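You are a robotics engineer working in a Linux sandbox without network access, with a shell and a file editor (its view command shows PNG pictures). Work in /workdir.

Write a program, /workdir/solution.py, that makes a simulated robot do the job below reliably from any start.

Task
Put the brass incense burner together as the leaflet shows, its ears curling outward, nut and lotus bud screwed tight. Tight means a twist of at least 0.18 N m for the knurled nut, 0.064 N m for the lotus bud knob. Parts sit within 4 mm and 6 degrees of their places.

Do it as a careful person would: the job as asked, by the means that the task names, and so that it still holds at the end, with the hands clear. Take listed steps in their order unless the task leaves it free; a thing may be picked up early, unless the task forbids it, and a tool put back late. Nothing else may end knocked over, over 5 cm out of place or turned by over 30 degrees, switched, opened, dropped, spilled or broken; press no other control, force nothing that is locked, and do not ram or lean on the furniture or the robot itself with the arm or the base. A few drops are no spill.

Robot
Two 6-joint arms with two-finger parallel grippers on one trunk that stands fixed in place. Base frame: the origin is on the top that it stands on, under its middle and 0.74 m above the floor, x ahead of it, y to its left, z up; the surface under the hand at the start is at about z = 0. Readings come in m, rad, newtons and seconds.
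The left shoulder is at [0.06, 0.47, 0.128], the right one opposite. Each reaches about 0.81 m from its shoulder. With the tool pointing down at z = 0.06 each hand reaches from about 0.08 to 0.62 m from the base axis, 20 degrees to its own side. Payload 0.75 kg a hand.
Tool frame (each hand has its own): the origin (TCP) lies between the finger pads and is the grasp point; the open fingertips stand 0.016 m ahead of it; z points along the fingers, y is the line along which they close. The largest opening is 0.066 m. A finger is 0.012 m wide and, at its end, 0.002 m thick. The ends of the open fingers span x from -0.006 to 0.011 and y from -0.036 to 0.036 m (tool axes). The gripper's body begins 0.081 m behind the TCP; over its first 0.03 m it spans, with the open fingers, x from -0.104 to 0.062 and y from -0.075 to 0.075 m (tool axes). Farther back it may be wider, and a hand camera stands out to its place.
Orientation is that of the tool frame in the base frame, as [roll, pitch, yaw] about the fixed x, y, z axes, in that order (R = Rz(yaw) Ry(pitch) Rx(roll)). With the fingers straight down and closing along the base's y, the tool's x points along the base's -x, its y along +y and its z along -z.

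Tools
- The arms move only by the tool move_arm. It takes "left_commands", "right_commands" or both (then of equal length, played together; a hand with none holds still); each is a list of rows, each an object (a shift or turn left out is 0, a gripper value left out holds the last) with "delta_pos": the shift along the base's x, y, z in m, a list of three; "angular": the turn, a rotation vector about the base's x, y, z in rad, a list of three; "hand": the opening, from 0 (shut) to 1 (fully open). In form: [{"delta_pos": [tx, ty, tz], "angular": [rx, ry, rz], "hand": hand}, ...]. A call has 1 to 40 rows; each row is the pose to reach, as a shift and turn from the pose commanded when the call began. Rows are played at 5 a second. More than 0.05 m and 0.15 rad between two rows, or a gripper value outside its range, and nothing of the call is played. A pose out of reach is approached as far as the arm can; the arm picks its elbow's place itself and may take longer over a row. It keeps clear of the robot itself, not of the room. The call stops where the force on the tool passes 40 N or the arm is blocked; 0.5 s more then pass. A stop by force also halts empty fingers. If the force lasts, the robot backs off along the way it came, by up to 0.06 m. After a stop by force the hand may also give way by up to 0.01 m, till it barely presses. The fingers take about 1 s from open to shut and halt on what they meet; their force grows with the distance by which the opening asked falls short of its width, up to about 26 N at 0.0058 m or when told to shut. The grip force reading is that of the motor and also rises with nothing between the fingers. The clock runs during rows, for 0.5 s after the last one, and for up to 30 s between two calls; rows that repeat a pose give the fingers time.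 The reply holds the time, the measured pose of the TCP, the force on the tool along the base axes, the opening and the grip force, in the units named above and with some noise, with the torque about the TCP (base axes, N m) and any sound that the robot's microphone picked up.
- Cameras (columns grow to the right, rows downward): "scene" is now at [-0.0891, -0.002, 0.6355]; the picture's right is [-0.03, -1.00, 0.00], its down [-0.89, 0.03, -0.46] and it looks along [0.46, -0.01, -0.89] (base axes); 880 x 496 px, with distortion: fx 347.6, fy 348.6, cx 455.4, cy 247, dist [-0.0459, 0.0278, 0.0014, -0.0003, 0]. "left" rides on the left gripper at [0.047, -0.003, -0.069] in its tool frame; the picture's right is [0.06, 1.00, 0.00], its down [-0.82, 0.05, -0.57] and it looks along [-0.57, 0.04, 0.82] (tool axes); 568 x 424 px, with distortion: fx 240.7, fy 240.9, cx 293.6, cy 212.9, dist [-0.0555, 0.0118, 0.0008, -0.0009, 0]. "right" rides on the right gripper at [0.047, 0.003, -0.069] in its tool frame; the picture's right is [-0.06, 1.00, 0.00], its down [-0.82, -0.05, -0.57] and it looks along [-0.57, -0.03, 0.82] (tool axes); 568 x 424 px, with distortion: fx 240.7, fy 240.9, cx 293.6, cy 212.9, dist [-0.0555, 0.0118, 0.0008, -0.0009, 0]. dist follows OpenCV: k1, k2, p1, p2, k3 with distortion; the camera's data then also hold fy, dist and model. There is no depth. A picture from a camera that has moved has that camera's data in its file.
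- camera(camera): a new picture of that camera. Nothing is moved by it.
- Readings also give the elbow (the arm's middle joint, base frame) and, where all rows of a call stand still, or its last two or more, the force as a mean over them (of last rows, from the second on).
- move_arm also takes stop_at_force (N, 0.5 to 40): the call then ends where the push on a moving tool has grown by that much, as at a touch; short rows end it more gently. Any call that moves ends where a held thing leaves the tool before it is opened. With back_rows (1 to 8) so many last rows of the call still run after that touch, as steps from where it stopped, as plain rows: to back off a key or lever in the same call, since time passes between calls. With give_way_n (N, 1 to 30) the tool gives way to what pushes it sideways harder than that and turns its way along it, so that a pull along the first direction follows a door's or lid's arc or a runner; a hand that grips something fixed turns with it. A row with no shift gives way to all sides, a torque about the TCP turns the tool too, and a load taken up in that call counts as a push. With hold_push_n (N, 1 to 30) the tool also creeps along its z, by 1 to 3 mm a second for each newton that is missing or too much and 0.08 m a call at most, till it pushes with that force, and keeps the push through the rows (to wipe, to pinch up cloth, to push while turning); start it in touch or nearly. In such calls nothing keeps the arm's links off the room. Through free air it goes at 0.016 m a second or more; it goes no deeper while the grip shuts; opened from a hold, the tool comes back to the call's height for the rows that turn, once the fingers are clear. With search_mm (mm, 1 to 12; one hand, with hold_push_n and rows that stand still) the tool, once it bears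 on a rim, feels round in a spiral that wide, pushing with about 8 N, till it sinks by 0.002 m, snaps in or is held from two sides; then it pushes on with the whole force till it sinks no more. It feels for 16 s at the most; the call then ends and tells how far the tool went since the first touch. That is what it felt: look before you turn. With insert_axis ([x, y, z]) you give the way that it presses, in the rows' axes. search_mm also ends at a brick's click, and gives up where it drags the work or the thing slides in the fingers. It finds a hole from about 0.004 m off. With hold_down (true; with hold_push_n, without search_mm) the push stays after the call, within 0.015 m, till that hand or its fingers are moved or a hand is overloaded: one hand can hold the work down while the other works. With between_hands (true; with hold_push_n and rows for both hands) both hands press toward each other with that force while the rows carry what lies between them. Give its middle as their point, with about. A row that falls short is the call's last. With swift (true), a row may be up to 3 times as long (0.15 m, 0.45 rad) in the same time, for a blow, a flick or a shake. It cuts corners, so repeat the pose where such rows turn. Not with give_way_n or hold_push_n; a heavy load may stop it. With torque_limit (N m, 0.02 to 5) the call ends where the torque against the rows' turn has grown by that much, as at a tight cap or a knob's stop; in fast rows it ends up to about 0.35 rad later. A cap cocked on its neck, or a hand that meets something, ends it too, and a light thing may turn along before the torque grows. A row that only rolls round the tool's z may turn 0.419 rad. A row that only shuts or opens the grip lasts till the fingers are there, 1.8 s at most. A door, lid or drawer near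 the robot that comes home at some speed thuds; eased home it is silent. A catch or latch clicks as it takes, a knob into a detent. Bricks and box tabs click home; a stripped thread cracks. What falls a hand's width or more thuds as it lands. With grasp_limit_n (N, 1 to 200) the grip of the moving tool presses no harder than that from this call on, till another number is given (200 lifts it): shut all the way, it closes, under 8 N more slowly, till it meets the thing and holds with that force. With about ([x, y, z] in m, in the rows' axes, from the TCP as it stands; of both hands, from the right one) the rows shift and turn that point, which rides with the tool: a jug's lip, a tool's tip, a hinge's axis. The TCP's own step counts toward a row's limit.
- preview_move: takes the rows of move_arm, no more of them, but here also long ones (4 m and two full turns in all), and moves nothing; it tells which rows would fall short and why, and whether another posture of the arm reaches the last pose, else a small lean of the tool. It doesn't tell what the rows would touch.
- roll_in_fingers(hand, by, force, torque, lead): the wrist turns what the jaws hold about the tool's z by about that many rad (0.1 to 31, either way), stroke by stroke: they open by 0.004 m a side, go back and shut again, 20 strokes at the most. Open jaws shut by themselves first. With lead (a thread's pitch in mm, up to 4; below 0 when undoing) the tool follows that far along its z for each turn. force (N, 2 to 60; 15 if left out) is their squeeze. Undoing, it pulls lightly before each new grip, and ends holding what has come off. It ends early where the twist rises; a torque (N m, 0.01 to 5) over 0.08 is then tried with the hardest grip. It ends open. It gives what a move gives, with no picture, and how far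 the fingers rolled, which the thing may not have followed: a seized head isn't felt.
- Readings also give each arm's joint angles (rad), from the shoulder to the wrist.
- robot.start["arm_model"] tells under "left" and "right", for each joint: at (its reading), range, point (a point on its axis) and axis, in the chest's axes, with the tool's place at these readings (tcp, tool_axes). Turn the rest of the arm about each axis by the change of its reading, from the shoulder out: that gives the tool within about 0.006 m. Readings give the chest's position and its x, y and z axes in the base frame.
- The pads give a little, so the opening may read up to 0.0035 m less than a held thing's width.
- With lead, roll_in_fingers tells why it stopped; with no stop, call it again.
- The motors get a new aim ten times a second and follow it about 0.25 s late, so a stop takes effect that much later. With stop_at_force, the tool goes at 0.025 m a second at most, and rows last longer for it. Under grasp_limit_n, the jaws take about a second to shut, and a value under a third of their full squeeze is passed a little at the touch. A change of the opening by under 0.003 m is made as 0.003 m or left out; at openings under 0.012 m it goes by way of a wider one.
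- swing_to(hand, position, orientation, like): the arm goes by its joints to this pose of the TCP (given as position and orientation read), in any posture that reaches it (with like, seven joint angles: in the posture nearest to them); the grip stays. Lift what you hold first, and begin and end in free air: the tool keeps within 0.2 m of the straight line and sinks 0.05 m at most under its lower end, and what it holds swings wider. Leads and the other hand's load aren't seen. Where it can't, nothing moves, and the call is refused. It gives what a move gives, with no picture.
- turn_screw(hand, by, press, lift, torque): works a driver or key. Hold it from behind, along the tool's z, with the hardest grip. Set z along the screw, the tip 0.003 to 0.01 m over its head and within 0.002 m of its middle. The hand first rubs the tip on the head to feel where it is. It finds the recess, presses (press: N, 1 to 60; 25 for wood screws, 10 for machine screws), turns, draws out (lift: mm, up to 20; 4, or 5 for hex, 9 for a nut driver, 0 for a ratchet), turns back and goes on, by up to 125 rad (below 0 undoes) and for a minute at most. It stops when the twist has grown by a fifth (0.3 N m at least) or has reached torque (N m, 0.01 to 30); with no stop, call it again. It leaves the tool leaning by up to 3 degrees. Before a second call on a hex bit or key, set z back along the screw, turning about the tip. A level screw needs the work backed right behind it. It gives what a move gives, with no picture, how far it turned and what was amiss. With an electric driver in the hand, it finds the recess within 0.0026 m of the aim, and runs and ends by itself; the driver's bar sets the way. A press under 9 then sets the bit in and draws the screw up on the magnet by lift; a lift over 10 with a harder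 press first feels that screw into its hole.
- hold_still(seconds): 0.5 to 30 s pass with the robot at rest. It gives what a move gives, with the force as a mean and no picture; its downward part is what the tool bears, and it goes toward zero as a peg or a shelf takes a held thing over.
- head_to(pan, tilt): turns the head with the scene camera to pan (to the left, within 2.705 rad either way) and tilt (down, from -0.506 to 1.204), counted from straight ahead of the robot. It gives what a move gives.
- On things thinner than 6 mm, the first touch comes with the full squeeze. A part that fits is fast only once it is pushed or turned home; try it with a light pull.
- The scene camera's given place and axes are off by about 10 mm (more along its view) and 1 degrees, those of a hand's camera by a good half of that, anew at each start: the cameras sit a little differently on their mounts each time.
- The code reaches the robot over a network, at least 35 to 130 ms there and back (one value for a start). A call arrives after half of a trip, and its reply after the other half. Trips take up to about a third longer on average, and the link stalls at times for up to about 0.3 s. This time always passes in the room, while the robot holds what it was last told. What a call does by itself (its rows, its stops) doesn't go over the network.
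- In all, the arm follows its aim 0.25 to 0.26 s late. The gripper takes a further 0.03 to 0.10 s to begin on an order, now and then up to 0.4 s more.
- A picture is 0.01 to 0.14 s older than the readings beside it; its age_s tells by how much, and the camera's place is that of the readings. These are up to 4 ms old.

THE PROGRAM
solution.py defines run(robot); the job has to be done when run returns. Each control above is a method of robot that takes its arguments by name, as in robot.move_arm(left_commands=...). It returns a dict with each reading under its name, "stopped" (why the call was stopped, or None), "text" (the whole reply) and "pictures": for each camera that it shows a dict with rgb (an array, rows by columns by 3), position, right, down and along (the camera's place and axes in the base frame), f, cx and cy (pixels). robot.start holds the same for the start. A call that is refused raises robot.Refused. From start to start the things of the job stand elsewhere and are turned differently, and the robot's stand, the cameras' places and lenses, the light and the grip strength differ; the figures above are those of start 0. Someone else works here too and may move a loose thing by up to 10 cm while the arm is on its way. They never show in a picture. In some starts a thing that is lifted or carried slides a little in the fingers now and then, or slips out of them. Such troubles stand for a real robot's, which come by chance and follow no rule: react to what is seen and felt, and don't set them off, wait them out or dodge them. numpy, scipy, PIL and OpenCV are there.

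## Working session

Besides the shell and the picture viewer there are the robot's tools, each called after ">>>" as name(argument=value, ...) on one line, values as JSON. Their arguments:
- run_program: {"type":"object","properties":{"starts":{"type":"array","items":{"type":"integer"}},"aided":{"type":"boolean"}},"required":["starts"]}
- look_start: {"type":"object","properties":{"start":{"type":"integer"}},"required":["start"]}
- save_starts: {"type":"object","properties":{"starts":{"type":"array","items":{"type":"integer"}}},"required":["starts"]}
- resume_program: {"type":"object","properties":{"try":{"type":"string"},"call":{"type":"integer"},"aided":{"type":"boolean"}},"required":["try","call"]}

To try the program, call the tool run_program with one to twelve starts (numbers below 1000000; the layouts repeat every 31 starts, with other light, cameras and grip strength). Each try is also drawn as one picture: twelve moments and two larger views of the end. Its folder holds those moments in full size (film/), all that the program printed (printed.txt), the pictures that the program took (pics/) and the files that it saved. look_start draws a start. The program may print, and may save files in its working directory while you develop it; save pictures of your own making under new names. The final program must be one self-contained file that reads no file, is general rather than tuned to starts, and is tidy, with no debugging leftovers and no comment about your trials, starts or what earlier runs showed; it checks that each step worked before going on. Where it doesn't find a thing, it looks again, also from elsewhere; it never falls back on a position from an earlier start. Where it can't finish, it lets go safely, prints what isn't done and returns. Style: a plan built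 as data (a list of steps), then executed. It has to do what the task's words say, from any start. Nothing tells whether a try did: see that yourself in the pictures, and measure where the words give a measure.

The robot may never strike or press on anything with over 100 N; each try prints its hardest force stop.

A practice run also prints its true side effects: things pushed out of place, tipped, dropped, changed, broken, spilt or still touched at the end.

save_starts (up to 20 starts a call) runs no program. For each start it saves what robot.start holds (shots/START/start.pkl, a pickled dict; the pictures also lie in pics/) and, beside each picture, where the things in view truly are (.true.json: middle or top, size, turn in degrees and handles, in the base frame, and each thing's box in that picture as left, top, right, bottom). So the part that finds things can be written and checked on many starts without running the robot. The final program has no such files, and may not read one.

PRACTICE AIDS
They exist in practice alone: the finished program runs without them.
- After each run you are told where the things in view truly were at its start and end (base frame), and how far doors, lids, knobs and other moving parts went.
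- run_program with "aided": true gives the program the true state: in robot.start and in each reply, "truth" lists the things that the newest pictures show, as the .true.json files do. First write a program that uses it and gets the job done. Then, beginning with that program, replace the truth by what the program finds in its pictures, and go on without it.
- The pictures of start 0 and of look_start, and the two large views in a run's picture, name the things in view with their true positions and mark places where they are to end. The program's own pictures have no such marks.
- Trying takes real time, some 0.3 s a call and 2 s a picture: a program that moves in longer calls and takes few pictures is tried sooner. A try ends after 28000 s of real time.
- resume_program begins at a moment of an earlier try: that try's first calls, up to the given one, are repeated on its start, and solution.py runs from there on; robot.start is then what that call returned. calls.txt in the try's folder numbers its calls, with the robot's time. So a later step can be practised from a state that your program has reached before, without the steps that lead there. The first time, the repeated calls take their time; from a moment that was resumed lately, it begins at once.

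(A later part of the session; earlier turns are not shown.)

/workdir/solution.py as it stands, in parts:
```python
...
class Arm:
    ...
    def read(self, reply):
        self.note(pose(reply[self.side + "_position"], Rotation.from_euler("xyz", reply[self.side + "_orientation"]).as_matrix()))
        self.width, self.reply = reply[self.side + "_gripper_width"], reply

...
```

```bash
cd /workdir; cat src/[a-y]_*.py > solution.py; python -c "import ast;ast.parse(open('solution.py').read())"; grep -n "truth\|open(\|pickle" solution.py; cat tools/devrig.py; cat tools/fin.py
```

```text
409:    def is_open(self, pixels):
504:        shown = self.view.is_open(pixels)
1445:        return (view.is_open(view.pixels(points)) * (screen.last_hit(points, unit(view.eye - points)) < 0)).sum()

# ---- dev only
import pickle as _pk, time as _time, traceback as _tb, copy as _cp
np.set_printoptions(precision=1, suppress=True, linewidth=220)
class Recorder:
    def __init__(s, robot):
        s._r = robot; s.start = robot.start; s.Refused = robot.Refused; s.log = [('start', None, robot.start)]; s.truth = {}; s.notes = []; s.states = {}; s.t = 0; s.held = set()
        s._note(robot.start)
    def _note(s, r):
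        s.t = r.get('t', s.t); ears = []
        for o in r.get('truth', []):
            n = o['name'].split()[-1].replace('knob', 'bud')
            if n == 'ear': ears.append(o)
            else:
                old = s.truth.get(n); s.truth[n] = o
                if old and n not in s.held and np.linalg.norm(np.subtract(old['centre'], o['centre'])) > .012: say('JUMP', n, old['centre'], o['centre'], 'tilt', o['tilt'])
        if ears: s.truth['ears'] = ears
    def __getattr__(s, name):
        f = getattr(s._r, name)
        def call(**k):
            r = f(**k); s._note(r)
            q = dict(r)
            if q.get('pictures'): q['pictures'] = {c: dict(p, rgb=None, png=cv2.imencode('.jpg', p['rgb'][..., ::-1], [cv2.IMWRITE_JPEG_QUALITY, 97, cv2.IMWRITE_JPEG_SAMPLING_FACTOR, cv2.IMWRITE_JPEG_SAMPLING_FACTOR_444])[1]) for c, p in q['pictures'].items()}
            s.log.append((name, k, q))
            odd = [l for l in r['text'].split('\n') if ':' not in l or l.split(':')[0].strip() in ('heard', 'stopped', 'note')]
            if name != 'camera' and (r.get('stopped') or odd): say('!!', name, r.get('stopped'), odd)
            return r
        return call
    def save(s): _pk.dump(dict(log=s.log, notes=s.notes, states=s.states), open('log.pkl', 'wb')); print('\n' * 3 + ' ' * 2000)
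REC = None
def say(*a): print('[%d %.0fs]' % (len(REC.log) - 1, REC.t), *a)
def true_of(th):
    if 'ear' in th.name: return min(REC.truth.get('ears', []), key=lambda o: np.linalg.norm(o['centre'] - th.middle), default=None)
    return REC.truth.get(th.name)
def true_err(th):
    o = true_of(th)
    return '' if o is None else 'err %s tilt %d' % ((th.middle - o['centre']) * 1e3, o['tilt'])
def dump(w):
    ref = lambda p: None if p is None else getattr(p, 'name', None) or p.side
    return _cp.deepcopy(dict(P=w.belief.covariance, leaflet=w.leaflet, table=w.table, scene=w.scene_mount, head=w.head, alikes=[t.name for t in w.look_alikes],
        things={n: (ref(t.parent), t.local, t.inspected, t.grip and vars(t.grip), t.seated) for n, t in w.things.items()},
        arms=[({k: v for k, v in vars(a).items() if isinstance(v, (np.ndarray, float))}, a.camera.local) for a in w.arms]))
def restore(robot, S):
    w = Work(robot); w.belief.covariance, w.leaflet, w.scene_mount, w.head = S['P'], S['leaflet'], S['scene'], S['head']
    w.table = S.get('table', np.array([[1., 0, -.5]]))
    by = {**w.things, **{a.side: a for a in w.arms}, None: None}
    for n, (p, l, i, g, *z) in S['things'].items():
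        w.things[n].seated = bool(z and z[0])
        t = w.things[n]; t.parent, t.local, t.inspected, t.grip = by[p], l, i, g and Grip(**g)
        if g: t.parent.load = t
    for a, (d, c) in zip(w.arms, S['arms']): vars(a).update(d); a.camera.local = c
    return w
def mark(w, tag): REC.states[tag] = (len(REC.log) - 1, dump(w)); say('== mark', tag)
def _wrap(cls, name, before=None, after=None):
    f = getattr(cls, name)
    def g(self, *a, **k):
        if before: before(self, *a, **k)
        r = f(self, *a, **k)
        if after: after(r, self, *a, **k)
        return r
    setattr(cls, name, g)
def _fit(fit, w, arm, view, th, **k):
    d, N = w.evidence(th, fit); s = w.belief.surprise(w.sight_line(arm, th), d, N)
    REC.notes.append(dict(call=len(REC.log) - 1, name=th.name, cam=view.frame, tool=arm.frame, width=arm.width, expected=fit.expected, frame=fit.frame, q=fit.quality, n=fit.count, s=s, prior=np.linalg.inv(fit.belief),
                          hands=[(a.width, a.frame) for a in w.arms], held=bool(th.grip), world={t.name: t.frame for t in w.known()}, grips=[t.name for t in w.known() if t.grip], noise=N, d=d))
    dd = fit.departure(fit.frame)
    say('   fit %s %s q %.2f n %d s %.0f' % (arm.side[0], th.name, fit.quality, fit.count, s), dd[:3] * 1e3, np.degrees(dd[3:]))
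def _look(seen, w, arm, *things, **k):
    if REC.truth and things: say('      ', ' | '.join('%s %s' % (t.name, true_err(t)) for t in things))
def trace():
    _wrap(World, 'fit', after=_fit); _wrap(World, 'look', after=_look)
    _wrap(Work, 'take', before=lambda w, th, m: say('TAKE', th.name, m.arm.side, 'pitch %.0f' % np.degrees(np.arcsin(-(m.start @ m.grip.frame)[2, 0])), 'cost %.1f' % m.cost, 'final' if m.final else 'relay'))
    _wrap(Work, 'attach', before=lambda w, arm, th, g, h: say('  gripped width %.1f' % (arm.width * 1e3), 'off', (inverse(arm.frame) @ th.frame @ h)[:3, 3] * 1e3))
    _wrap(Work, 'attach', after=lambda r, w, a, th, *x: setattr(REC, 'held', {th.name}))
    _wrap(Work, 'slide', before=lambda w, th, m: say('SLIDE', m.arm.side, m.start[:2, 3] * 1e3, m.end[:2, 3] * 1e3, 'pitch %.0f' % np.degrees(np.arcsin(-(m.start @ m.grip.frame)[2, 0])), 'cost %.1f' % m.cost), after=lambda r, w, th, m: say('slid', th.middle * 1e3, true_err(th)))
    _wrap(World, 'post_watcher', after=lambda r, w, a, f: say('WATCHER', r and (inverse(f) @ r.camera.frame)[:3, 3] * 1e3))
    _wrap(Work, 'set_down', before=lambda w, th, f, *a: say('SET DOWN', th.name, f[:3, 3] * 1e3))
    _wrap(Work, 'fit_in', before=lambda w, st, m: say('FIT IN', st.part))
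    _wrap(Work, 'lower', after=lambda r, w, arm, aim, h, lo, *a, **k: say('  lower from %.1f to %.1f: at %.1f' % (h * 1e3, lo * 1e3, r * 1e3), 'side', (arm.frame - aim)[:2, 3] * 1e3, 'F', np.array(arm.reply[arm.side + '_wrist_force'])))
    _wrap(Work, 'feel_tip', after=lambda r, w, a, s, aim: say('  felt', true_err(a.load), '|', true_err(s)))
    _wrap(World, 'inspect', after=lambda r, w, th: say('inspected', th.name, true_err(th), 'yaw %.0f' % np.degrees(heading(th.frame @ pose(rotation=about(2, np.pi / 2))) - np.pi / 2), (true_of(th) or {}).get('yaw')))
    _wrap(World, 'pick_out', after=lambda r, w, sv, t: say('found', r, t.name, r and true_err(t)))
    _wrap(World, 'find_sockets', before=lambda w: say('SOCKETS from %.1f' % np.degrees(heading(w.things['bowl'].frame))), after=lambda r, w: say('SOCKETS to %.1f' % np.degrees(heading(w.things['bowl'].frame)), REC.truth.get('bowl', {}).get('yaw')))
    _wrap(World, 'has_fallen', after=lambda r, w, t: say('UNSEEN', t.name, r))
    _wrap(World, 'look_in_hollows', after=lambda r, w, t: say('HOLLOW', t.name, r))
    _wrap(World, 'lose', before=lambda w, t: say('LOSE', t.name, _tb.extract_stack()[-3].name))
    _wrap(Work, 'back_out', before=lambda w: say('BACK OUT'))
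    _wrap(Trouble, '__init__', before=lambda e, *a: say('TROUBLE', *a, [f.name for f in _tb.extract_stack()[-8:-2] if f.name != 'g']))
    _wrap(Work, 'fit_in', before=lambda w, st, m: mark(w, 'in ' + st.part))
    _wrap(Work, 'tighten', before=lambda w, a, st, *x: mark(w, 'tighten ' + st.part))
    _wrap(World, 'calibrate', after=lambda r, w, a: say('mount', a.side, r, (a.camera.local - a.mount)[:3, 3] * 1e3))
    _wrap(Arm, 'twist', after=lambda r, a, to, *x, **k: say('  twist', k, r, 'roll %.3f cmd %.3f' % (a.reading[5], a.backward(a.command)[5]), 'z %.1f' % (a.frame[2, 3] * 1e3), 'F', np.array(a.reply[a.side + '_wrist_force']), 'Tz %.2f' % (a.read_tool[:3, 2] @ a.reply[a.side + '_wrist_torque']), 'w %.1f' % (a.width * 1e3)))
    _wrap(Work, 'regrip', after=lambda r, w, a, st, *x: say('  regrip', 'h %.1f' % (w.things[st.part].local[2, 3] * 1e3), 'in hand', (inverse(a.frame) @ w.things[st.part].frame)[:3, 3] * 1e3, 'w %.1f' % (a.width * 1e3), {n: (REC.truth[n]['centre'][2], REC.truth[n]['yaw']) for n in (st.part, *st.marks, 'foot') if n in REC.truth}))
def rig(robot, resume=None):
    global REC
    REC = Recorder(robot); trace()
    if resume:
        import glob
        D = _pk.load(open(sorted(glob.glob('/workdir/runs/%s*/log.pkl' % resume[0]))[0], 'rb'))
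        REC.start = dict(D['log'][0][2], **{k: v for k, v in robot.start.items() if k != 'pictures'}); REC.log[0] = ('start', None, REC.start)
        return restore(REC, D['states'][resume[1]][1])
    return Work(REC)
def steps(w, first=0, last=99):
    try:
        for act, step in PLAN[first:last]:
            mark(w, act.__name__ + ' ' + step.part); w.perform(getattr(Work, act.__name__), step)
        say('ALL DONE')
    except Trouble: say('GIVEN UP')
    except Exception: say('CRASH', _tb.format_exc()[-900:])
    REC.save()
    try: w.missing.clear(); w.perform(Work.finish, None); REC.camera(camera='scene')
    except Exception: say('FINISH FAILED', _tb.format_exc()[-600:])
    REC.save()
from lib import *
for pat in sys.argv[1:]:
  for d in sorted(glob.glob('/workdir/runs/%s*/log.pkl'%pat)):
    D=pickle.load(open(d,'rb')); T={}; lf=[]
    for c,(n,k,r) in enumerate(D['log']):
        for o in r.get('truth',[]):
            nm=o['name'].split()[-1]; T[nm]=o
            if nm=='leaflet' and (not lf or np.linalg.norm(np.subtract(lf[-1][1],o['centre']))>.004): lf.append((c,o['centre'],o['yaw']))
    if not T: continue
    f=lambda a,b:'%.1f'%(1e3*np.linalg.norm(np.subtract(T[a]['centre'],T[b]['centre'])[:2]))
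    print(d.split('/')[-2],'bowl/neck/lid to foot',f('bowl','foot'),f('neck','foot'),f('lid','foot'),'neck-bowl',f('neck','bowl'),'lid-neck',f('lid','neck'),'z',T['nut']['centre'][2],T['knob']['centre'][2],lf[1:] or '')
```

>>> run_program(starts=[100,101,102,103,104,105,106,107,108,109])

```text
start 100: the program ran to its end; ended at 884 s after 621 calls; force stops 0; side effects: burner ear1 is still touched; picture: runs/028_start100/film.png
truly, at the start (base frame, m): burner foot middle [0.269, -0.076, 0.04], turned 8.0 degrees; burner stem middle [0.147, -0.098, 0.018], turned 164.0 degrees; burner bowl middle [0.134, 0.162, 0.028], turned 91.0 degrees; burner ear middle [0.225, 0.307, 0.05], turned -114.0 degrees; burner ear middle [0.258, 0.377, 0.05], turned 66.0 degrees; burner neck middle [0.374, -0.238, 0.014], turned -22.0 degrees; copper ash cup middle [0.416, -0.379, 0.018], turned -169.0 degrees; burner lid middle [0.296, 0.071, 0.037], turned 97.0 degrees; knurled nut middle [0.158, 0.007, 0.013], turned -107.0 degrees; lotus bud knob middle [0.453, 0.188, 0.013], turned -154.0 degrees; ear stand middle [0.242, 0.342, 0.014], turned -114.0 degrees; leaflet middle [0.611, 0.069, 0.133], turned -87.0 degrees
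truly, at the end (base frame, m): burner foot middle [0.251, -0.057, 0.04], turned 8.0 degrees; burner bowl middle [0.252, -0.057, 0.088], turned 83.0 degrees; burner ear middle [0.228, 0.301, 0.05], turned -109.0 degrees; burner ear middle [0.302, -0.083, 0.14], turned -84.0 degrees; burner neck middle [0.374, -0.238, 0.014], turned -22.0 degrees; copper ash cup middle [0.416, -0.379, 0.018], turned -169.0 degrees; burner lid middle [0.296, 0.071, 0.037], turned 97.0 degrees; knurled nut middle [0.251, -0.057, 0.083], turned 61.0 degrees; lotus bud knob middle [0.453, 0.188, 0.013], turned -154.0 degrees; leaflet middle [0.611, 0.069, 0.133], turned -87.0 degrees; ear stand middle [0.241, 0.338, 0.014], turned -109.0 degrees
Stopped: it found no way there; nothing moved. Not done: first ear, second ear, neck, cup, lid, bud.
The hands are not clear: it found no way there; nothing moved.

start 101: the program ran to its end; ended at 1043 s after 669 calls; force stops 0; side effects: none; picture: runs/028_start101/film.png
truly, at the start (base frame, m): burner foot middle [0.411, -0.142, 0.04], turned -180.0 degrees; burner stem middle [0.298, -0.368, 0.018], turned -37.0 degrees; burner bowl middle [0.154, 0.056, 0.028], turned 169.0 degrees; burner ear middle [0.267, 0.193, 0.05], turned -52.0 degrees; burner ear middle [0.219, 0.255, 0.05], turned 128.0 degrees; burner neck middle [0.189, -0.182, 0.014], turned 175.0 degrees; copper ash cup middle [0.199, -0.306, 0.018], turned 170.0 degrees; burner lid middle [0.478, 0.238, 0.037], turned -113.0 degrees; knurled nut middle [0.032, -0.302, 0.013], turned 44.0 degrees; lotus bud knob middle [0.186, -0.068, 0.013], turned -34.0 degrees; ear stand middle [0.243, 0.224, 0.014], turned -52.0 degrees; leaflet middle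 [0.618, -0.175, 0.133], turned -85.0 degrees
truly, at the end (base frame, m): burner foot middle [0.326, 0.089, 0.04], turned 145.0 degrees; burner bowl middle [0.327, 0.089, 0.088], turned -158.0 degrees; burner ear middle [0.249, 0.059, 0.122], turned -158.0 degrees; burner ear middle [0.405, 0.12, 0.122], turned 22.0 degrees; burner neck middle [0.328, 0.089, 0.123], turned 38.0 degrees; burner lid middle [0.328, 0.088, 0.156], turned 86.0 degrees; lotus bud knob middle [0.328, 0.088, 0.203], turned -120.0 degrees; ear stand middle [0.245, 0.224, 0.014], turned -51.0 degrees; leaflet middle [0.618, -0.175, 0.133], turned -85.0 degrees
The burner is put together, with nut and bud tight.

start 102: the program ran to its end; ended at 987 s after 652 calls; force stops 1, the hardest at 40 N; side effects: none; picture: runs/028_start102/film.png
truly, at the start (base frame, m): burner foot middle [0.241, 0.045, 0.04], turned 177.0 degrees; burner stem middle [0.31, 0.177, 0.018], turned -132.0 degrees; burner bowl middle [0.191, -0.156, 0.028], turned -60.0 degrees; burner ear middle [0.165, -0.302, 0.05], turned 98.0 degrees; burner ear middle [0.174, -0.38, 0.05], turned -82.0 degrees; burner neck middle [0.103, 0.259, 0.014], turned 141.0 degrees; copper ash cup middle [0.389, 0.314, 0.018], turned -21.0 degrees; burner lid middle [-0.03, -0.21, 0.037], turned -160.0 degrees; knurled nut middle [0.38, 0.16, 0.013], turned -79.0 degrees; lotus bud knob middle [0.049, 0.138, 0.013], turned 112.0 degrees; ear stand middle [0.17, -0.341, 0.014], turned 98.0 degrees
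truly, at the end (base frame, m): burner foot middle [0.175, -0.012, 0.04], turned 177.0 degrees; burner bowl middle [0.175, -0.011, 0.088], turned -56.0 degrees; burner ear middle [0.128, 0.058, 0.122], turned 124.0 degrees; burner ear middle [0.221, -0.081, 0.122], turned -56.0 degrees; burner neck middle [0.173, -0.012, 0.123], turned 130.0 degrees; burner lid middle [0.172, -0.012, 0.156], turned 50.0 degrees; lotus bud knob middle [0.172, -0.012, 0.203], turned -24.0 degrees; ear stand middle [0.171, -0.342, 0.014], turned 96.0 degrees
The burner is put together, with nut and bud tight.

start 103: the program ran to its end; ended at 936 s after 624 calls; force stops 0; side effects: none; picture: runs/028_start103/film.png
truly, at the start (base frame, m): burner foot middle [0.237, -0.05, 0.04], turned -116.0 degrees; burner stem middle [0.005, -0.299, 0.018], turned 158.0 degrees; burner bowl middle [0.171, 0.216, 0.028], turned -34.0 degrees; burner ear middle [0.245, 0.391, 0.05], turned -98.0 degrees; burner ear middle [0.257, 0.468, 0.05], turned 82.0 degrees; burner neck middle [0.37, -0.263, 0.014], turned -90.0 degrees; copper ash cup middle [0.291, -0.374, 0.018], turned 156.0 degrees; burner lid middle [0.331, 0.225, 0.037], turned -71.0 degrees; knurled nut middle [0.081, -0.062, 0.013], turned 143.0 degrees; lotus bud knob middle [0.171, -0.262, 0.013], turned -1.0 degrees; leaflet middle [0.564, -0.022, 0.133], turned -94.0 degrees; ear stand middle [0.251, 0.43, 0.014], turned -98.0 degrees
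truly, at the end (base frame, m): burner foot middle [0.241, -0.057, 0.04], turned -124.0 degrees; burner bowl middle [0.241, -0.057, 0.088], turned -110.0 degrees; burner ear middle [0.27, 0.022, 0.122], turned 70.0 degrees; burner ear middle [0.212, -0.136, 0.122], turned -110.0 degrees; burner neck middle [0.24, -0.056, 0.123], turned 164.0 degrees; burner lid middle [0.239, -0.054, 0.156], turned 165.0 degrees; lotus bud knob middle [0.239, -0.054, 0.203], turned -78.0 degrees; ear stand middle [0.252, 0.43, 0.014], turned -99.0 degrees
The burner is put together, with nut and bud tight.

start 104: the program ran to its end; ended at 1092 s after 699 calls; force stops 0; side effects: none; picture: runs/028_start104/film.png
truly, at the start (base frame, m): burner foot middle [0.384, -0.054, 0.04], turned -63.0 degrees; burner stem middle [0.295, -0.219, 0.018], turned -127.0 degrees; burner bowl middle [0.44, 0.287, 0.028], turned 134.0 degrees; burner ear middle [0.14, 0.166, 0.05], turned -112.0 degrees; burner ear middle [0.17, 0.238, 0.05], turned 68.0 degrees; burner neck middle [0.373, -0.344, 0.014], turned -14.0 degrees; copper ash cup middle [0.188, -0.005, 0.018], turned 60.0 degrees; burner lid middle [0.337, 0.096, 0.037], turned 174.0 degrees; knurled nut middle [0.196, -0.228, 0.013], turned 75.0 degrees; lotus bud knob middle [0.204, -0.321, 0.013], turned -90.0 degrees; ear stand middle [0.155, 0.202, 0.014], turned -112.0 degrees; leaflet middle [0.638, -0.086, 0.133], turned -94.0 degrees
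truly, at the end (base frame, m): burner foot middle [0.283, -0.063, 0.04], turned -80.0 degrees; burner bowl middle [0.283, -0.064, 0.088], turned 80.0 degrees; burner ear middle [0.267, -0.146, 0.122], turned -100.0 degrees; burner ear middle [0.299, 0.019, 0.122], turned 80.0 degrees; burner neck middle [0.284, -0.062, 0.123], turned 26.0 degrees; burner lid middle [0.284, -0.06, 0.156], turned 115.0 degrees; lotus bud knob middle [0.284, -0.06, 0.203], turned 139.0 degrees; ear stand middle [0.153, 0.198, 0.014], turned -111.0 degrees
The burner is put together, with nut and bud tight.

start 105: the program ran to its end; ended at 1197 s after 758 calls; force stops 0; side effects: none; picture: runs/028_start105/film.png
truly, at the start (base frame, m): burner foot middle [0.194, 0.054, 0.04], turned 133.0 degrees; burner stem middle [0.341, 0.379, 0.018], turned -17.0 degrees; burner bowl middle [0.175, -0.168, 0.028], turned -106.0 degrees; burner ear middle [0.184, -0.323, 0.05], turned 119.0 degrees; burner ear middle [0.221, -0.392, 0.05], turned -61.0 degrees; burner neck middle [0.006, 0.268, 0.014], turned -161.0 degrees; copper ash cup middle [0.156, 0.316, 0.018], turned 105.0 degrees; burner lid middle [-0.048, -0.138, 0.037], turned -86.0 degrees; knurled nut middle [0.228, 0.355, 0.013], turned 8.0 degrees; lotus bud knob middle [0.181, 0.2, 0.013], turned 6.0 degrees; ear stand middle [0.203, -0.358, 0.014], turned 119.0 degrees
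truly, at the end (base frame, m): burner foot middle [0.193, 0.054, 0.04], turned 132.0 degrees; burner bowl middle [0.193, 0.054, 0.088], turned -76.0 degrees; burner ear middle [0.173, 0.135, 0.122], turned 104.0 degrees; burner ear middle [0.212, -0.028, 0.122], turned -76.0 degrees; burner neck middle [0.192, 0.055, 0.123], turned -120.0 degrees; burner lid middle [0.193, 0.053, 0.156], turned 82.0 degrees; lotus bud knob middle [0.193, 0.053, 0.203], turned 87.0 degrees; ear stand middle [0.205, -0.358, 0.014], turned 117.0 degrees
The burner is put together, with nut and bud tight.

start 106: the program ran to its end; ended at 854 s after 561 calls; force stops 0; side effects: none; picture: runs/028_start106/film.png
truly, at the start (base frame, m): burner foot middle [0.281, -0.042, 0.04], turned -86.0 degrees; burner stem middle [0.222, -0.199, 0.018], turned -9.0 degrees; burner bowl middle [0.073, 0.171, 0.028], turned -117.0 degrees; burner ear middle [0.258, 0.198, 0.05], turned -80.0 degrees; burner ear middle [0.246, 0.275, 0.05], turned 100.0 degrees; burner neck middle [0.279, -0.347, 0.014], turned -105.0 degrees; copper ash cup middle [0.122, -0.03, 0.018], turned -130.0 degrees; burner lid middle [0.392, 0.203, 0.037], turned -42.0 degrees; knurled nut middle [0.298, -0.195, 0.013], turned 104.0 degrees; lotus bud knob middle [0.279, 0.126, 0.013], turned -74.0 degrees; ear stand middle [0.252, 0.237, 0.014], turned -80.0 degrees; leaflet middle [0.567, -0.136, 0.133], turned -76.0 degrees
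truly, at the end (base frame, m): burner foot middle [0.218, -0.068, 0.04], turned -86.0 degrees; burner bowl middle [0.218, -0.068, 0.088], turned -47.0 degrees; burner ear middle [0.162, -0.006, 0.122], turned 133.0 degrees; burner ear middle [0.274, -0.13, 0.122], turned -47.0 degrees; burner neck middle [0.218, -0.068, 0.123], turned -54.0 degrees; copper ash cup middle [0.122, -0.03, 0.018], turned -130.0 degrees; burner lid middle [0.392, 0.203, 0.037], turned -42.0 degrees; knurled nut middle [0.218, -0.068, 0.083], turned 77.0 degrees; lotus bud knob middle [0.279, 0.126, 0.013], turned -74.0 degrees; ear stand middle [0.253, 0.236, 0.014], turned -79.0 degrees; leaflet middle [0.567, -0.136, 0.133], turned -76.0 degrees
Stopped: no way to bring the cup to its place. Not done: cup, lid, bud.

start 107: the program ran to its end; ended at 1096 s after 744 calls; force stops 0; side effects: none; picture: runs/028_start107/film.png
truly, at the start (base frame, m): burner foot middle [0.128, 0.046, 0.04], turned 93.0 degrees; burner stem middle [0.248, 0.135, 0.018], turned -80.0 degrees; burner bowl middle [0.237, -0.144, 0.028], turned -117.0 degrees; burner ear middle [0.304, -0.376, 0.05], turned 74.0 degrees; burner ear middle [0.281, -0.45, 0.05], turned -106.0 degrees; burner neck middle [0.036, 0.225, 0.014], turned -75.0 degrees; copper ash cup middle [0.209, 0.403, 0.018], turned 73.0 degrees; burner lid middle [-0.069, -0.227, 0.037], turned 62.0 degrees; knurled nut middle [0.079, 0.334, 0.013], turned 170.0 degrees; lotus bud knob middle [0.249, 0.047, 0.013], turned -95.0 degrees; ear stand middle [0.293, -0.413, 0.014], turned 74.0 degrees
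truly, at the end (base frame, m): burner foot middle [0.156, -0.017, 0.04], turned 91.0 degrees; burner bowl middle [0.156, -0.017, 0.088], turned -72.0 degrees; burner ear middle [0.132, 0.063, 0.122], turned 108.0 degrees; burner ear middle [0.181, -0.097, 0.122], turned -72.0 degrees; burner neck middle [0.155, -0.016, 0.123], turned -53.0 degrees; copper ash cup middle [0.154, -0.016, 0.133], turned 121.0 degrees; burner lid middle [0.154, -0.016, 0.156], turned -60.0 degrees; lotus bud knob middle [0.154, -0.016, 0.203], turned 18.0 degrees; ear stand middle [0.292, -0.414, 0.014], turned 73.0 degrees
The burner is put together, with nut and bud tight.

start 108: the program ran to its end; ended at 1161 s after 747 calls; force stops 0; side effects: none; picture: runs/028_start108/film.png
truly, at the start (base frame, m): burner foot middle [0.219, 0.116, 0.04], turned -155.0 degrees; burner stem middle [0.121, -0.246, 0.018], turned -176.0 degrees; burner bowl middle [0.475, 0.401, 0.028], turned -29.0 degrees; burner ear middle [0.321, 0.366, 0.05], turned -86.0 degrees; burner ear middle [0.317, 0.444, 0.05], turned 94.0 degrees; burner neck middle [0.286, -0.162, 0.014], turned -88.0 degrees; copper ash cup middle [0.217, -0.295, 0.018], turned -13.0 degrees; burner lid middle [0.406, 0.193, 0.037], turned 168.0 degrees; knurled nut middle [0.074, 0.033, 0.013], turned 98.0 degrees; lotus bud knob middle [0.451, -0.004, 0.013], turned -149.0 degrees; ear stand middle [0.319, 0.405, 0.014], turned -86.0 degrees; leaflet middle [0.618, -0.079, 0.133], turned -97.0 degrees
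truly, at the end (base frame, m): burner foot middle [0.217, 0.116, 0.04], turned -157.0 degrees; burner bowl middle [0.217, 0.116, 0.088], turned -125.0 degrees; burner ear middle [0.266, 0.184, 0.122], turned 55.0 degrees; burner ear middle [0.168, 0.048, 0.122], turned -125.0 degrees; burner neck middle [0.217, 0.115, 0.123], turned 145.0 degrees; burner lid middle [0.217, 0.114, 0.156], turned -138.0 degrees; lotus bud knob middle [0.217, 0.114, 0.203], turned 133.0 degrees; ear stand middle [0.32, 0.406, 0.014], turned -84.0 degrees
The burner is put together, with nut and bud tight.

start 109: the program ran to its end; ended at 932 s after 627 calls; force stops 0; side effects: none; picture: runs/028_start109/film.png
truly, at the start (base frame, m): burner foot middle [0.262, 0.074, 0.04], turned 178.0 degrees; burner stem middle [0.28, 0.224, 0.018], turned 87.0 degrees; burner bowl middle [0.316, -0.149, 0.028], turned 123.0 degrees; burner ear middle [0.279, -0.306, 0.05], turned 70.0 degrees; burner ear middle [0.251, -0.379, 0.05], turned -110.0 degrees; burner neck middle [0.028, 0.258, 0.014], turned -86.0 degrees; copper ash cup middle [0.197, 0.421, 0.018], turned 48.0 degrees; burner lid middle [0.117, -0.115, 0.037], turned 180.0 degrees; knurled nut middle [0.178, 0.31, 0.013], turned 175.0 degrees; lotus bud knob middle [0.205, 0.191, 0.013], turned 123.0 degrees; ear stand middle [0.265, -0.342, 0.014], turned 70.0 degrees
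truly, at the end (base frame, m): burner foot middle [0.187, 0.029, 0.04], turned -175.0 degrees; burner bowl middle [0.188, 0.029, 0.088], turned 161.0 degrees; burner ear middle [0.108, 0.057, 0.122], turned 161.0 degrees; burner ear middle [0.267, 0.002, 0.122], turned -19.0 degrees; burner neck middle [0.188, 0.028, 0.123], turned -53.0 degrees; burner lid middle [0.188, 0.028, 0.156], turned 137.0 degrees; lotus bud knob middle [0.188, 0.028, 0.203], turned -70.0 degrees; ear stand middle [0.266, -0.341, 0.014], turned 69.0 degrees
The burner is put together, with nut and bud tight.
```

```bash
cd /workdir; ls runs/028_start100 runs/028_start100/pics | head -30; tail -30 runs/028_start100/calls.txt | cut -c1-260; cat src/g_arm.py
```

```text
runs/028_start100:
calls.txt
film
film.png
pics
printed.txt
solution.py

runs/028_start100/pics:
000_left.json
000_left.png
000_right.json
000_right.png
000_scene.json
000_scene.png
002_left.json
002_left.png
004_left.json
004_left.png
007_right.json
007_right.png
009_right.json
009_right.png
010_scene.json
010_scene.png
013_left.json
013_left.png
017_right.json
017_right.png
020_right.json
573 855.7 s move_arm
574 856.5 s move_arm
575 857.6 s move_arm
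576 858.4 s move_arm
577 859.5 s move_arm
578 860.4 s move_arm
579 861.5 s move_arm
580 862.3 s move_arm
581 863.4 s move_arm
582 864.2 s move_arm
583 865.3 s move_arm
584 866.1 s move_arm
585 867.3 s move_arm
586 868.1 s move_arm
587 869.2 s move_arm
588 870.0 s move_arm
589 871.1 s move_arm
590 871.9 s move_arm
591 873.0 s move_arm
592 873.9 s move_arm
593 875.1 s move_arm
594 875.9 s move_arm
595 877.0 s move_arm
596 877.8 s move_arm
597 878.9 s move_arm
598 879.8 s move_arm
599 880.9 s move_arm
600 881.7 s move_arm
601 882.8 s move_arm
602 883.6 s move_arm

# ---------------------------------------------------------------- the arms

UPPER_ARM, FOREARM, HAND, ELBOW_OFFSET = 0.30588, 0.2999, 0.1997, 0.196
JOINT_LOW = np.array([-3.0, -1.7, 0.42, -2.7, 0.25, -2.95])
JOINT_HIGH = np.array([3.0, 1.2, 2.92, 2.7, 2.1, 2.95])
JOINT_SAG = np.array([0, 23, 6, 0, 2, 0]) * 1e-3
JOINT_PLAY = np.array([4, 21, 10, 4, 6, 4]) * 1e-3
JOINT_DOUBT = np.r_[[25] * 6, 15, 15, 20, [4] * 6] * 1e-3
FULL_OPENING = 0.066


def between(a, b, shares):
    """Poses on the straight way from a to b."""
    vector = turn_vector(b[:3, :3] @ a[:3, :3].T)
    return np.array([pose(a[:3, 3] + share * (b - a)[:3, 3], turn(share * vector) @ a[:3, :3]) for share in shares])


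def gap(a, b):
    """The distance and the angle between two poses."""
    return np.linalg.norm((a - b)[:3, 3]), np.linalg.norm(turn_vector(a[:3, :3] @ b[:3, :3].T))


def within_limits(postures):
    return bool(((postures > JOINT_LOW - 0.12) & (postures < JOINT_HIGH + 0.08)).all())


class Arm:
    """One arm: its kinematics, and moves that allow for the friction and sag of its soft joints."""

    def __init__(self, robot, side, belief):
        self.robot, self.side, self.belief = robot, side, belief
        self.shoulder = place(ARM_BASES[side], [0, 0, 0.128])
        self.errors, self.slot = np.zeros(15), belief.enrol(self, np.diag(JOINT_DOUBT ** 2))
        self.sag, self.play, self.way = JOINT_SAG.copy(), JOINT_PLAY.copy(), np.zeros(6)
        self.friction_doubt = np.array([np.diag([0.012, 0.3 * play]) ** 2 for play in JOINT_PLAY])
        self.reading = self.load = None
        self.read(robot.start)
        self.command, self.learnt_at = self.forward(self.reading - self.sag), self.reading
        self.mount = inverse(self.read_tool) @ camera_pose(robot.start["pictures"][side])
        self.camera = Body(belief)
        self.camera.put(self, self.mount, spread(5, 0.5))

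    def links(self, q):
        """The frames at the six joints; the last is the tool's."""
        frame, out = pose(self.shoulder), []
        upper = UPPER_ARM * about(1, ELBOW_OFFSET)[:, 2]
        for k, (axis, length) in enumerate([(2, 0 * UP), (1, 0 * UP), (1, upper), (2, FOREARM * UP), (1, 0 * UP), (2, HAND * UP)]):
            frame = frame @ pose(length, about(axis, q[..., k]))
            out.append(frame)
        return out

    def forward(self, q):
        return self.links(q)[-1]

    def backward(self, frames):
        """Joint angles for tool poses, with the elbow up and the wrist bent down."""
        wrist = place(frames, [0, 0, -HAND]) - self.shoulder
        cosine = ((wrist ** 2).sum(-1) - UPPER_ARM ** 2 - FOREARM ** 2) / (2 * UPPER_ARM * FOREARM)
        bend = np.arccos(np.clip(cosine, -1, 1))
        waist = np.arctan2(wrist[..., 1], wrist[..., 0])
        lean = (np.arctan2(np.hypot(wrist[..., 0], wrist[..., 1]), wrist[..., 2])
                - np.arctan2(FOREARM * np.sin(bend), UPPER_ARM + FOREARM * np.cos(bend)))
        rest = np.swapaxes(about(2, waist) @ about(1, lean + bend), -1, -2) @ frames[..., :3, :3]
        return np.stack([waist, lean - ELBOW_OFFSET, bend + ELBOW_OFFSET, np.arctan2(rest[..., 1, 2], rest[..., 0, 2]),
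                         np.arccos(np.clip(rest[..., 2, 2], -1, 1)), np.arctan2(rest[..., 2, 1], -rest[..., 2, 0])], -1)

    def error_terms(self, q):
        """How the true joint angles depart from the read ones: by fixed offsets, by flexing, and by a local rest."""
        links = self.links(q)
        flex = np.zeros((6, 3))
        for k, joint in enumerate((1, 2, 4)):
            flex[joint, k] = np.cross(place(links[5], [0, 0, -0.1]) - links[joint][:3, 3], -UP) @ links[joint][:3, 1]
        return np.c_[np.eye(6), flex / [0.5, 0.3, 0.1], np.eye(6)]

    def slope(self, point):
        """How all errors shift a point that rides with the tool, and turn it."""
        axes = [(frame[:3, axis], frame[:3, 3]) for frame, axis in zip(self.links(self.posture), (2, 1, 1, 2, 1, 2))]
        by_joint = np.array([np.r_[np.cross(axis, point - at), axis] for axis, at in axes]).T
        return self.belief.columns(self.slot, by_joint @ self.error_terms(self.reading))

    def correct(self, change):
        self.errors = self.errors + change

    def unsettle(self, keep, first=9):
        """Forgets a share of the local errors, as after a move or a change of load; or, from the first on, of all."""
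        self.errors[first:] *= keep
        doubt = np.diag(JOINT_DOUBT[first:] ** 2) * (1 - keep ** 2)
        self.belief.loosen(slice(self.slot.start + first, self.slot.stop), doubt, keep)

    @property
    def posture(self):
        return self.reading + self.error_terms(self.reading) @ self.errors

    @property
    def frame(self):
        return self.forward(self.posture)

    def note(self, read_tool):
        before, self.read_tool, self.reading = self.reading, read_tool, self.backward(read_tool)
        if before is not None:
            self.unsettle(np.exp(-np.linalg.norm(self.reading - before) / 1.5))

    def read(self, reply):
        self.note(pose(reply[self.side + "_position"], Rotation.from_euler("xyz", reply[self.side + "_orientation"]).as_matrix()))
        self.width, self.reply = reply[self.side + "_gripper_width"], reply

    def view(self, stuff="parts"):
        picture = self.robot.camera(camera=self.side)["pictures"][self.side]
        self.note(camera_pose(picture) @ inverse(self.mount))
        return View(picture, self.camera.frame, stuff, None if stuff == "robot" else fingers(self.width).at(self.frame))

    def restate(self):
        """Gives the command anew as a whole pose. Rows only shift it, so this is how it gets known exactly."""
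        self.command = self.forward(self.reading - self.sag)
        self.read(self.robot.swing_to(hand=self.side, position=self.command[:3, 3].tolist(),
                                      orientation=Rotation.from_matrix(self.command[:3, :3]).as_euler("xyz").tolist(),
                                      like=list(self.reply[self.side + "_joint angles"])))

    def send(self, frames, opening=None, **options):
        """Plays commanded poses as rows. Tells whether all of them ran."""
        hand = {} if opening is None else {"hand": float(np.clip(opening / FULL_OPENING, 0, 1))}
        for first in range(0, len(frames), 40):
            rows, vector = [], np.zeros(3)
            for frame in frames[first:first + 40]:
                short = turn_vector(frame[:3, :3] @ self.command[:3, :3].T)
                vector = min(short, short - 2 * np.pi * unit(short), key=lambda other: np.linalg.norm(other - vector))
                rows.append({"delta_pos": (frame - self.command)[:3, 3].tolist(), "angular": vector.tolist(), **hand})
            self.read(self.robot.move_arm(**{self.side + "_commands": rows}, **options))
            self.command = frames[first + len(rows) - 1]
            if self.reply["stopped"] or "out of reach" in self.reply["text"]:
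                stopped = self.reply
                self.restate()
                self.reply = stopped
                return False
        return True

    def follow(self, postures, opening=None, free=True):
        """Goes through true postures, each joint commanded as far past its goal as its friction holds it back."""
        last, commands, moved = self.reading, [self.backward(self.command)], np.zeros(6, bool)
        for posture in postures:
            goal = posture - self.error_terms(posture) @ self.errors
            moving = abs(goal - last) > 0.001
            self.way = np.where(moving, np.sign(goal - last), self.way)
            last, moved = np.where(moving, goal, last), moved | moving
            commands.append(np.where(moving, goal - self.sag + self.way * self.play, commands[-1]))
        frames = []
        for a, b in zip(commands, commands[1:]):
            distance, angle = gap(self.forward(a), self.forward(b))
            frames += list(self.forward(np.linspace(a, b, int(max(distance / 0.04, angle / 0.125)) + 2)[1:]))
        if not self.send(frames + frames[-1:], opening):
            raise Trouble(f"the {self.side} arm was stopped: {self.reply['stopped'] or 'out of reach'}")
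        if free:
            self.learn_friction(self.reading - last, moved * self.way)

    def learn_friction(self, miss, way):
        """A small Kalman filter per joint for its sag and for the half width of its friction."""
        travel, self.learnt_at = np.linalg.norm(self.reading - self.learnt_at), self.reading
        self.friction_doubt[:, 0, 0] += (0.3 * JOINT_PLAY + 0.002) ** 2 * (min(travel, 1) + 0.03)
        self.friction_doubt[:, 1, 1] += (0.1 * JOINT_PLAY) ** 2 * (min(travel, 1) + 0.03)
        slope = np.c_[abs(way), -way]
        shared = np.einsum("jab,jb->ja", self.friction_doubt, slope)
        gain = shared / ((shared * slope).sum(1) + 0.002 ** 2)[:, None]
        self.friction_doubt -= gain[:, :, None] * shared[:, None]
        self.sag, self.play = self.sag + gain[:, 0] * miss, np.maximum(self.play + gain[:, 1] * miss, 0)

    def line(self, goal, step=0.02, opening=None, free=True):
        """Moves the tool straight to a pose, by rows of this length."""
        distance, angle = gap(self.frame, goal)
        count = int(max(distance / step, angle / 0.1)) + 1
        postures = self.backward(between(self.frame, goal, np.arange(1, count + 1) / count))
        if not within_limits(postures):
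            raise Trouble(f"the {self.side} arm does not reach there")
        self.follow(postures, opening, free)

    def settle(self, goal, within=MM, step=0.02):
        """Moves to a pose in free air, and corrects until the tool is over it."""
        for _ in range(4):
            self.line(goal, step)
            if np.linalg.norm((self.frame - goal)[:3, 3] * [1, 1, 0.4]) < within:
                return

    def open_to(self, opening, **options):
        self.send([self.command] * 2, opening, **options)

    def ease(self, opening=None):
        """Takes back whatever push the command still holds, so that the arm stays put when it lets go."""
        self.send([self.forward(self.reading - self.sag)] * 2, opening)

    def twist(self, to, step=0.4, **options):
        """Rolls the wrist to an angle. Tells whether it got there."""
        by = to - self.backward(self.command)[5]
        return self.send(self.command @ pose(rotation=about(2, np.linspace(0, by, int(abs(by) / step) + 2)[1:])), **options)
```

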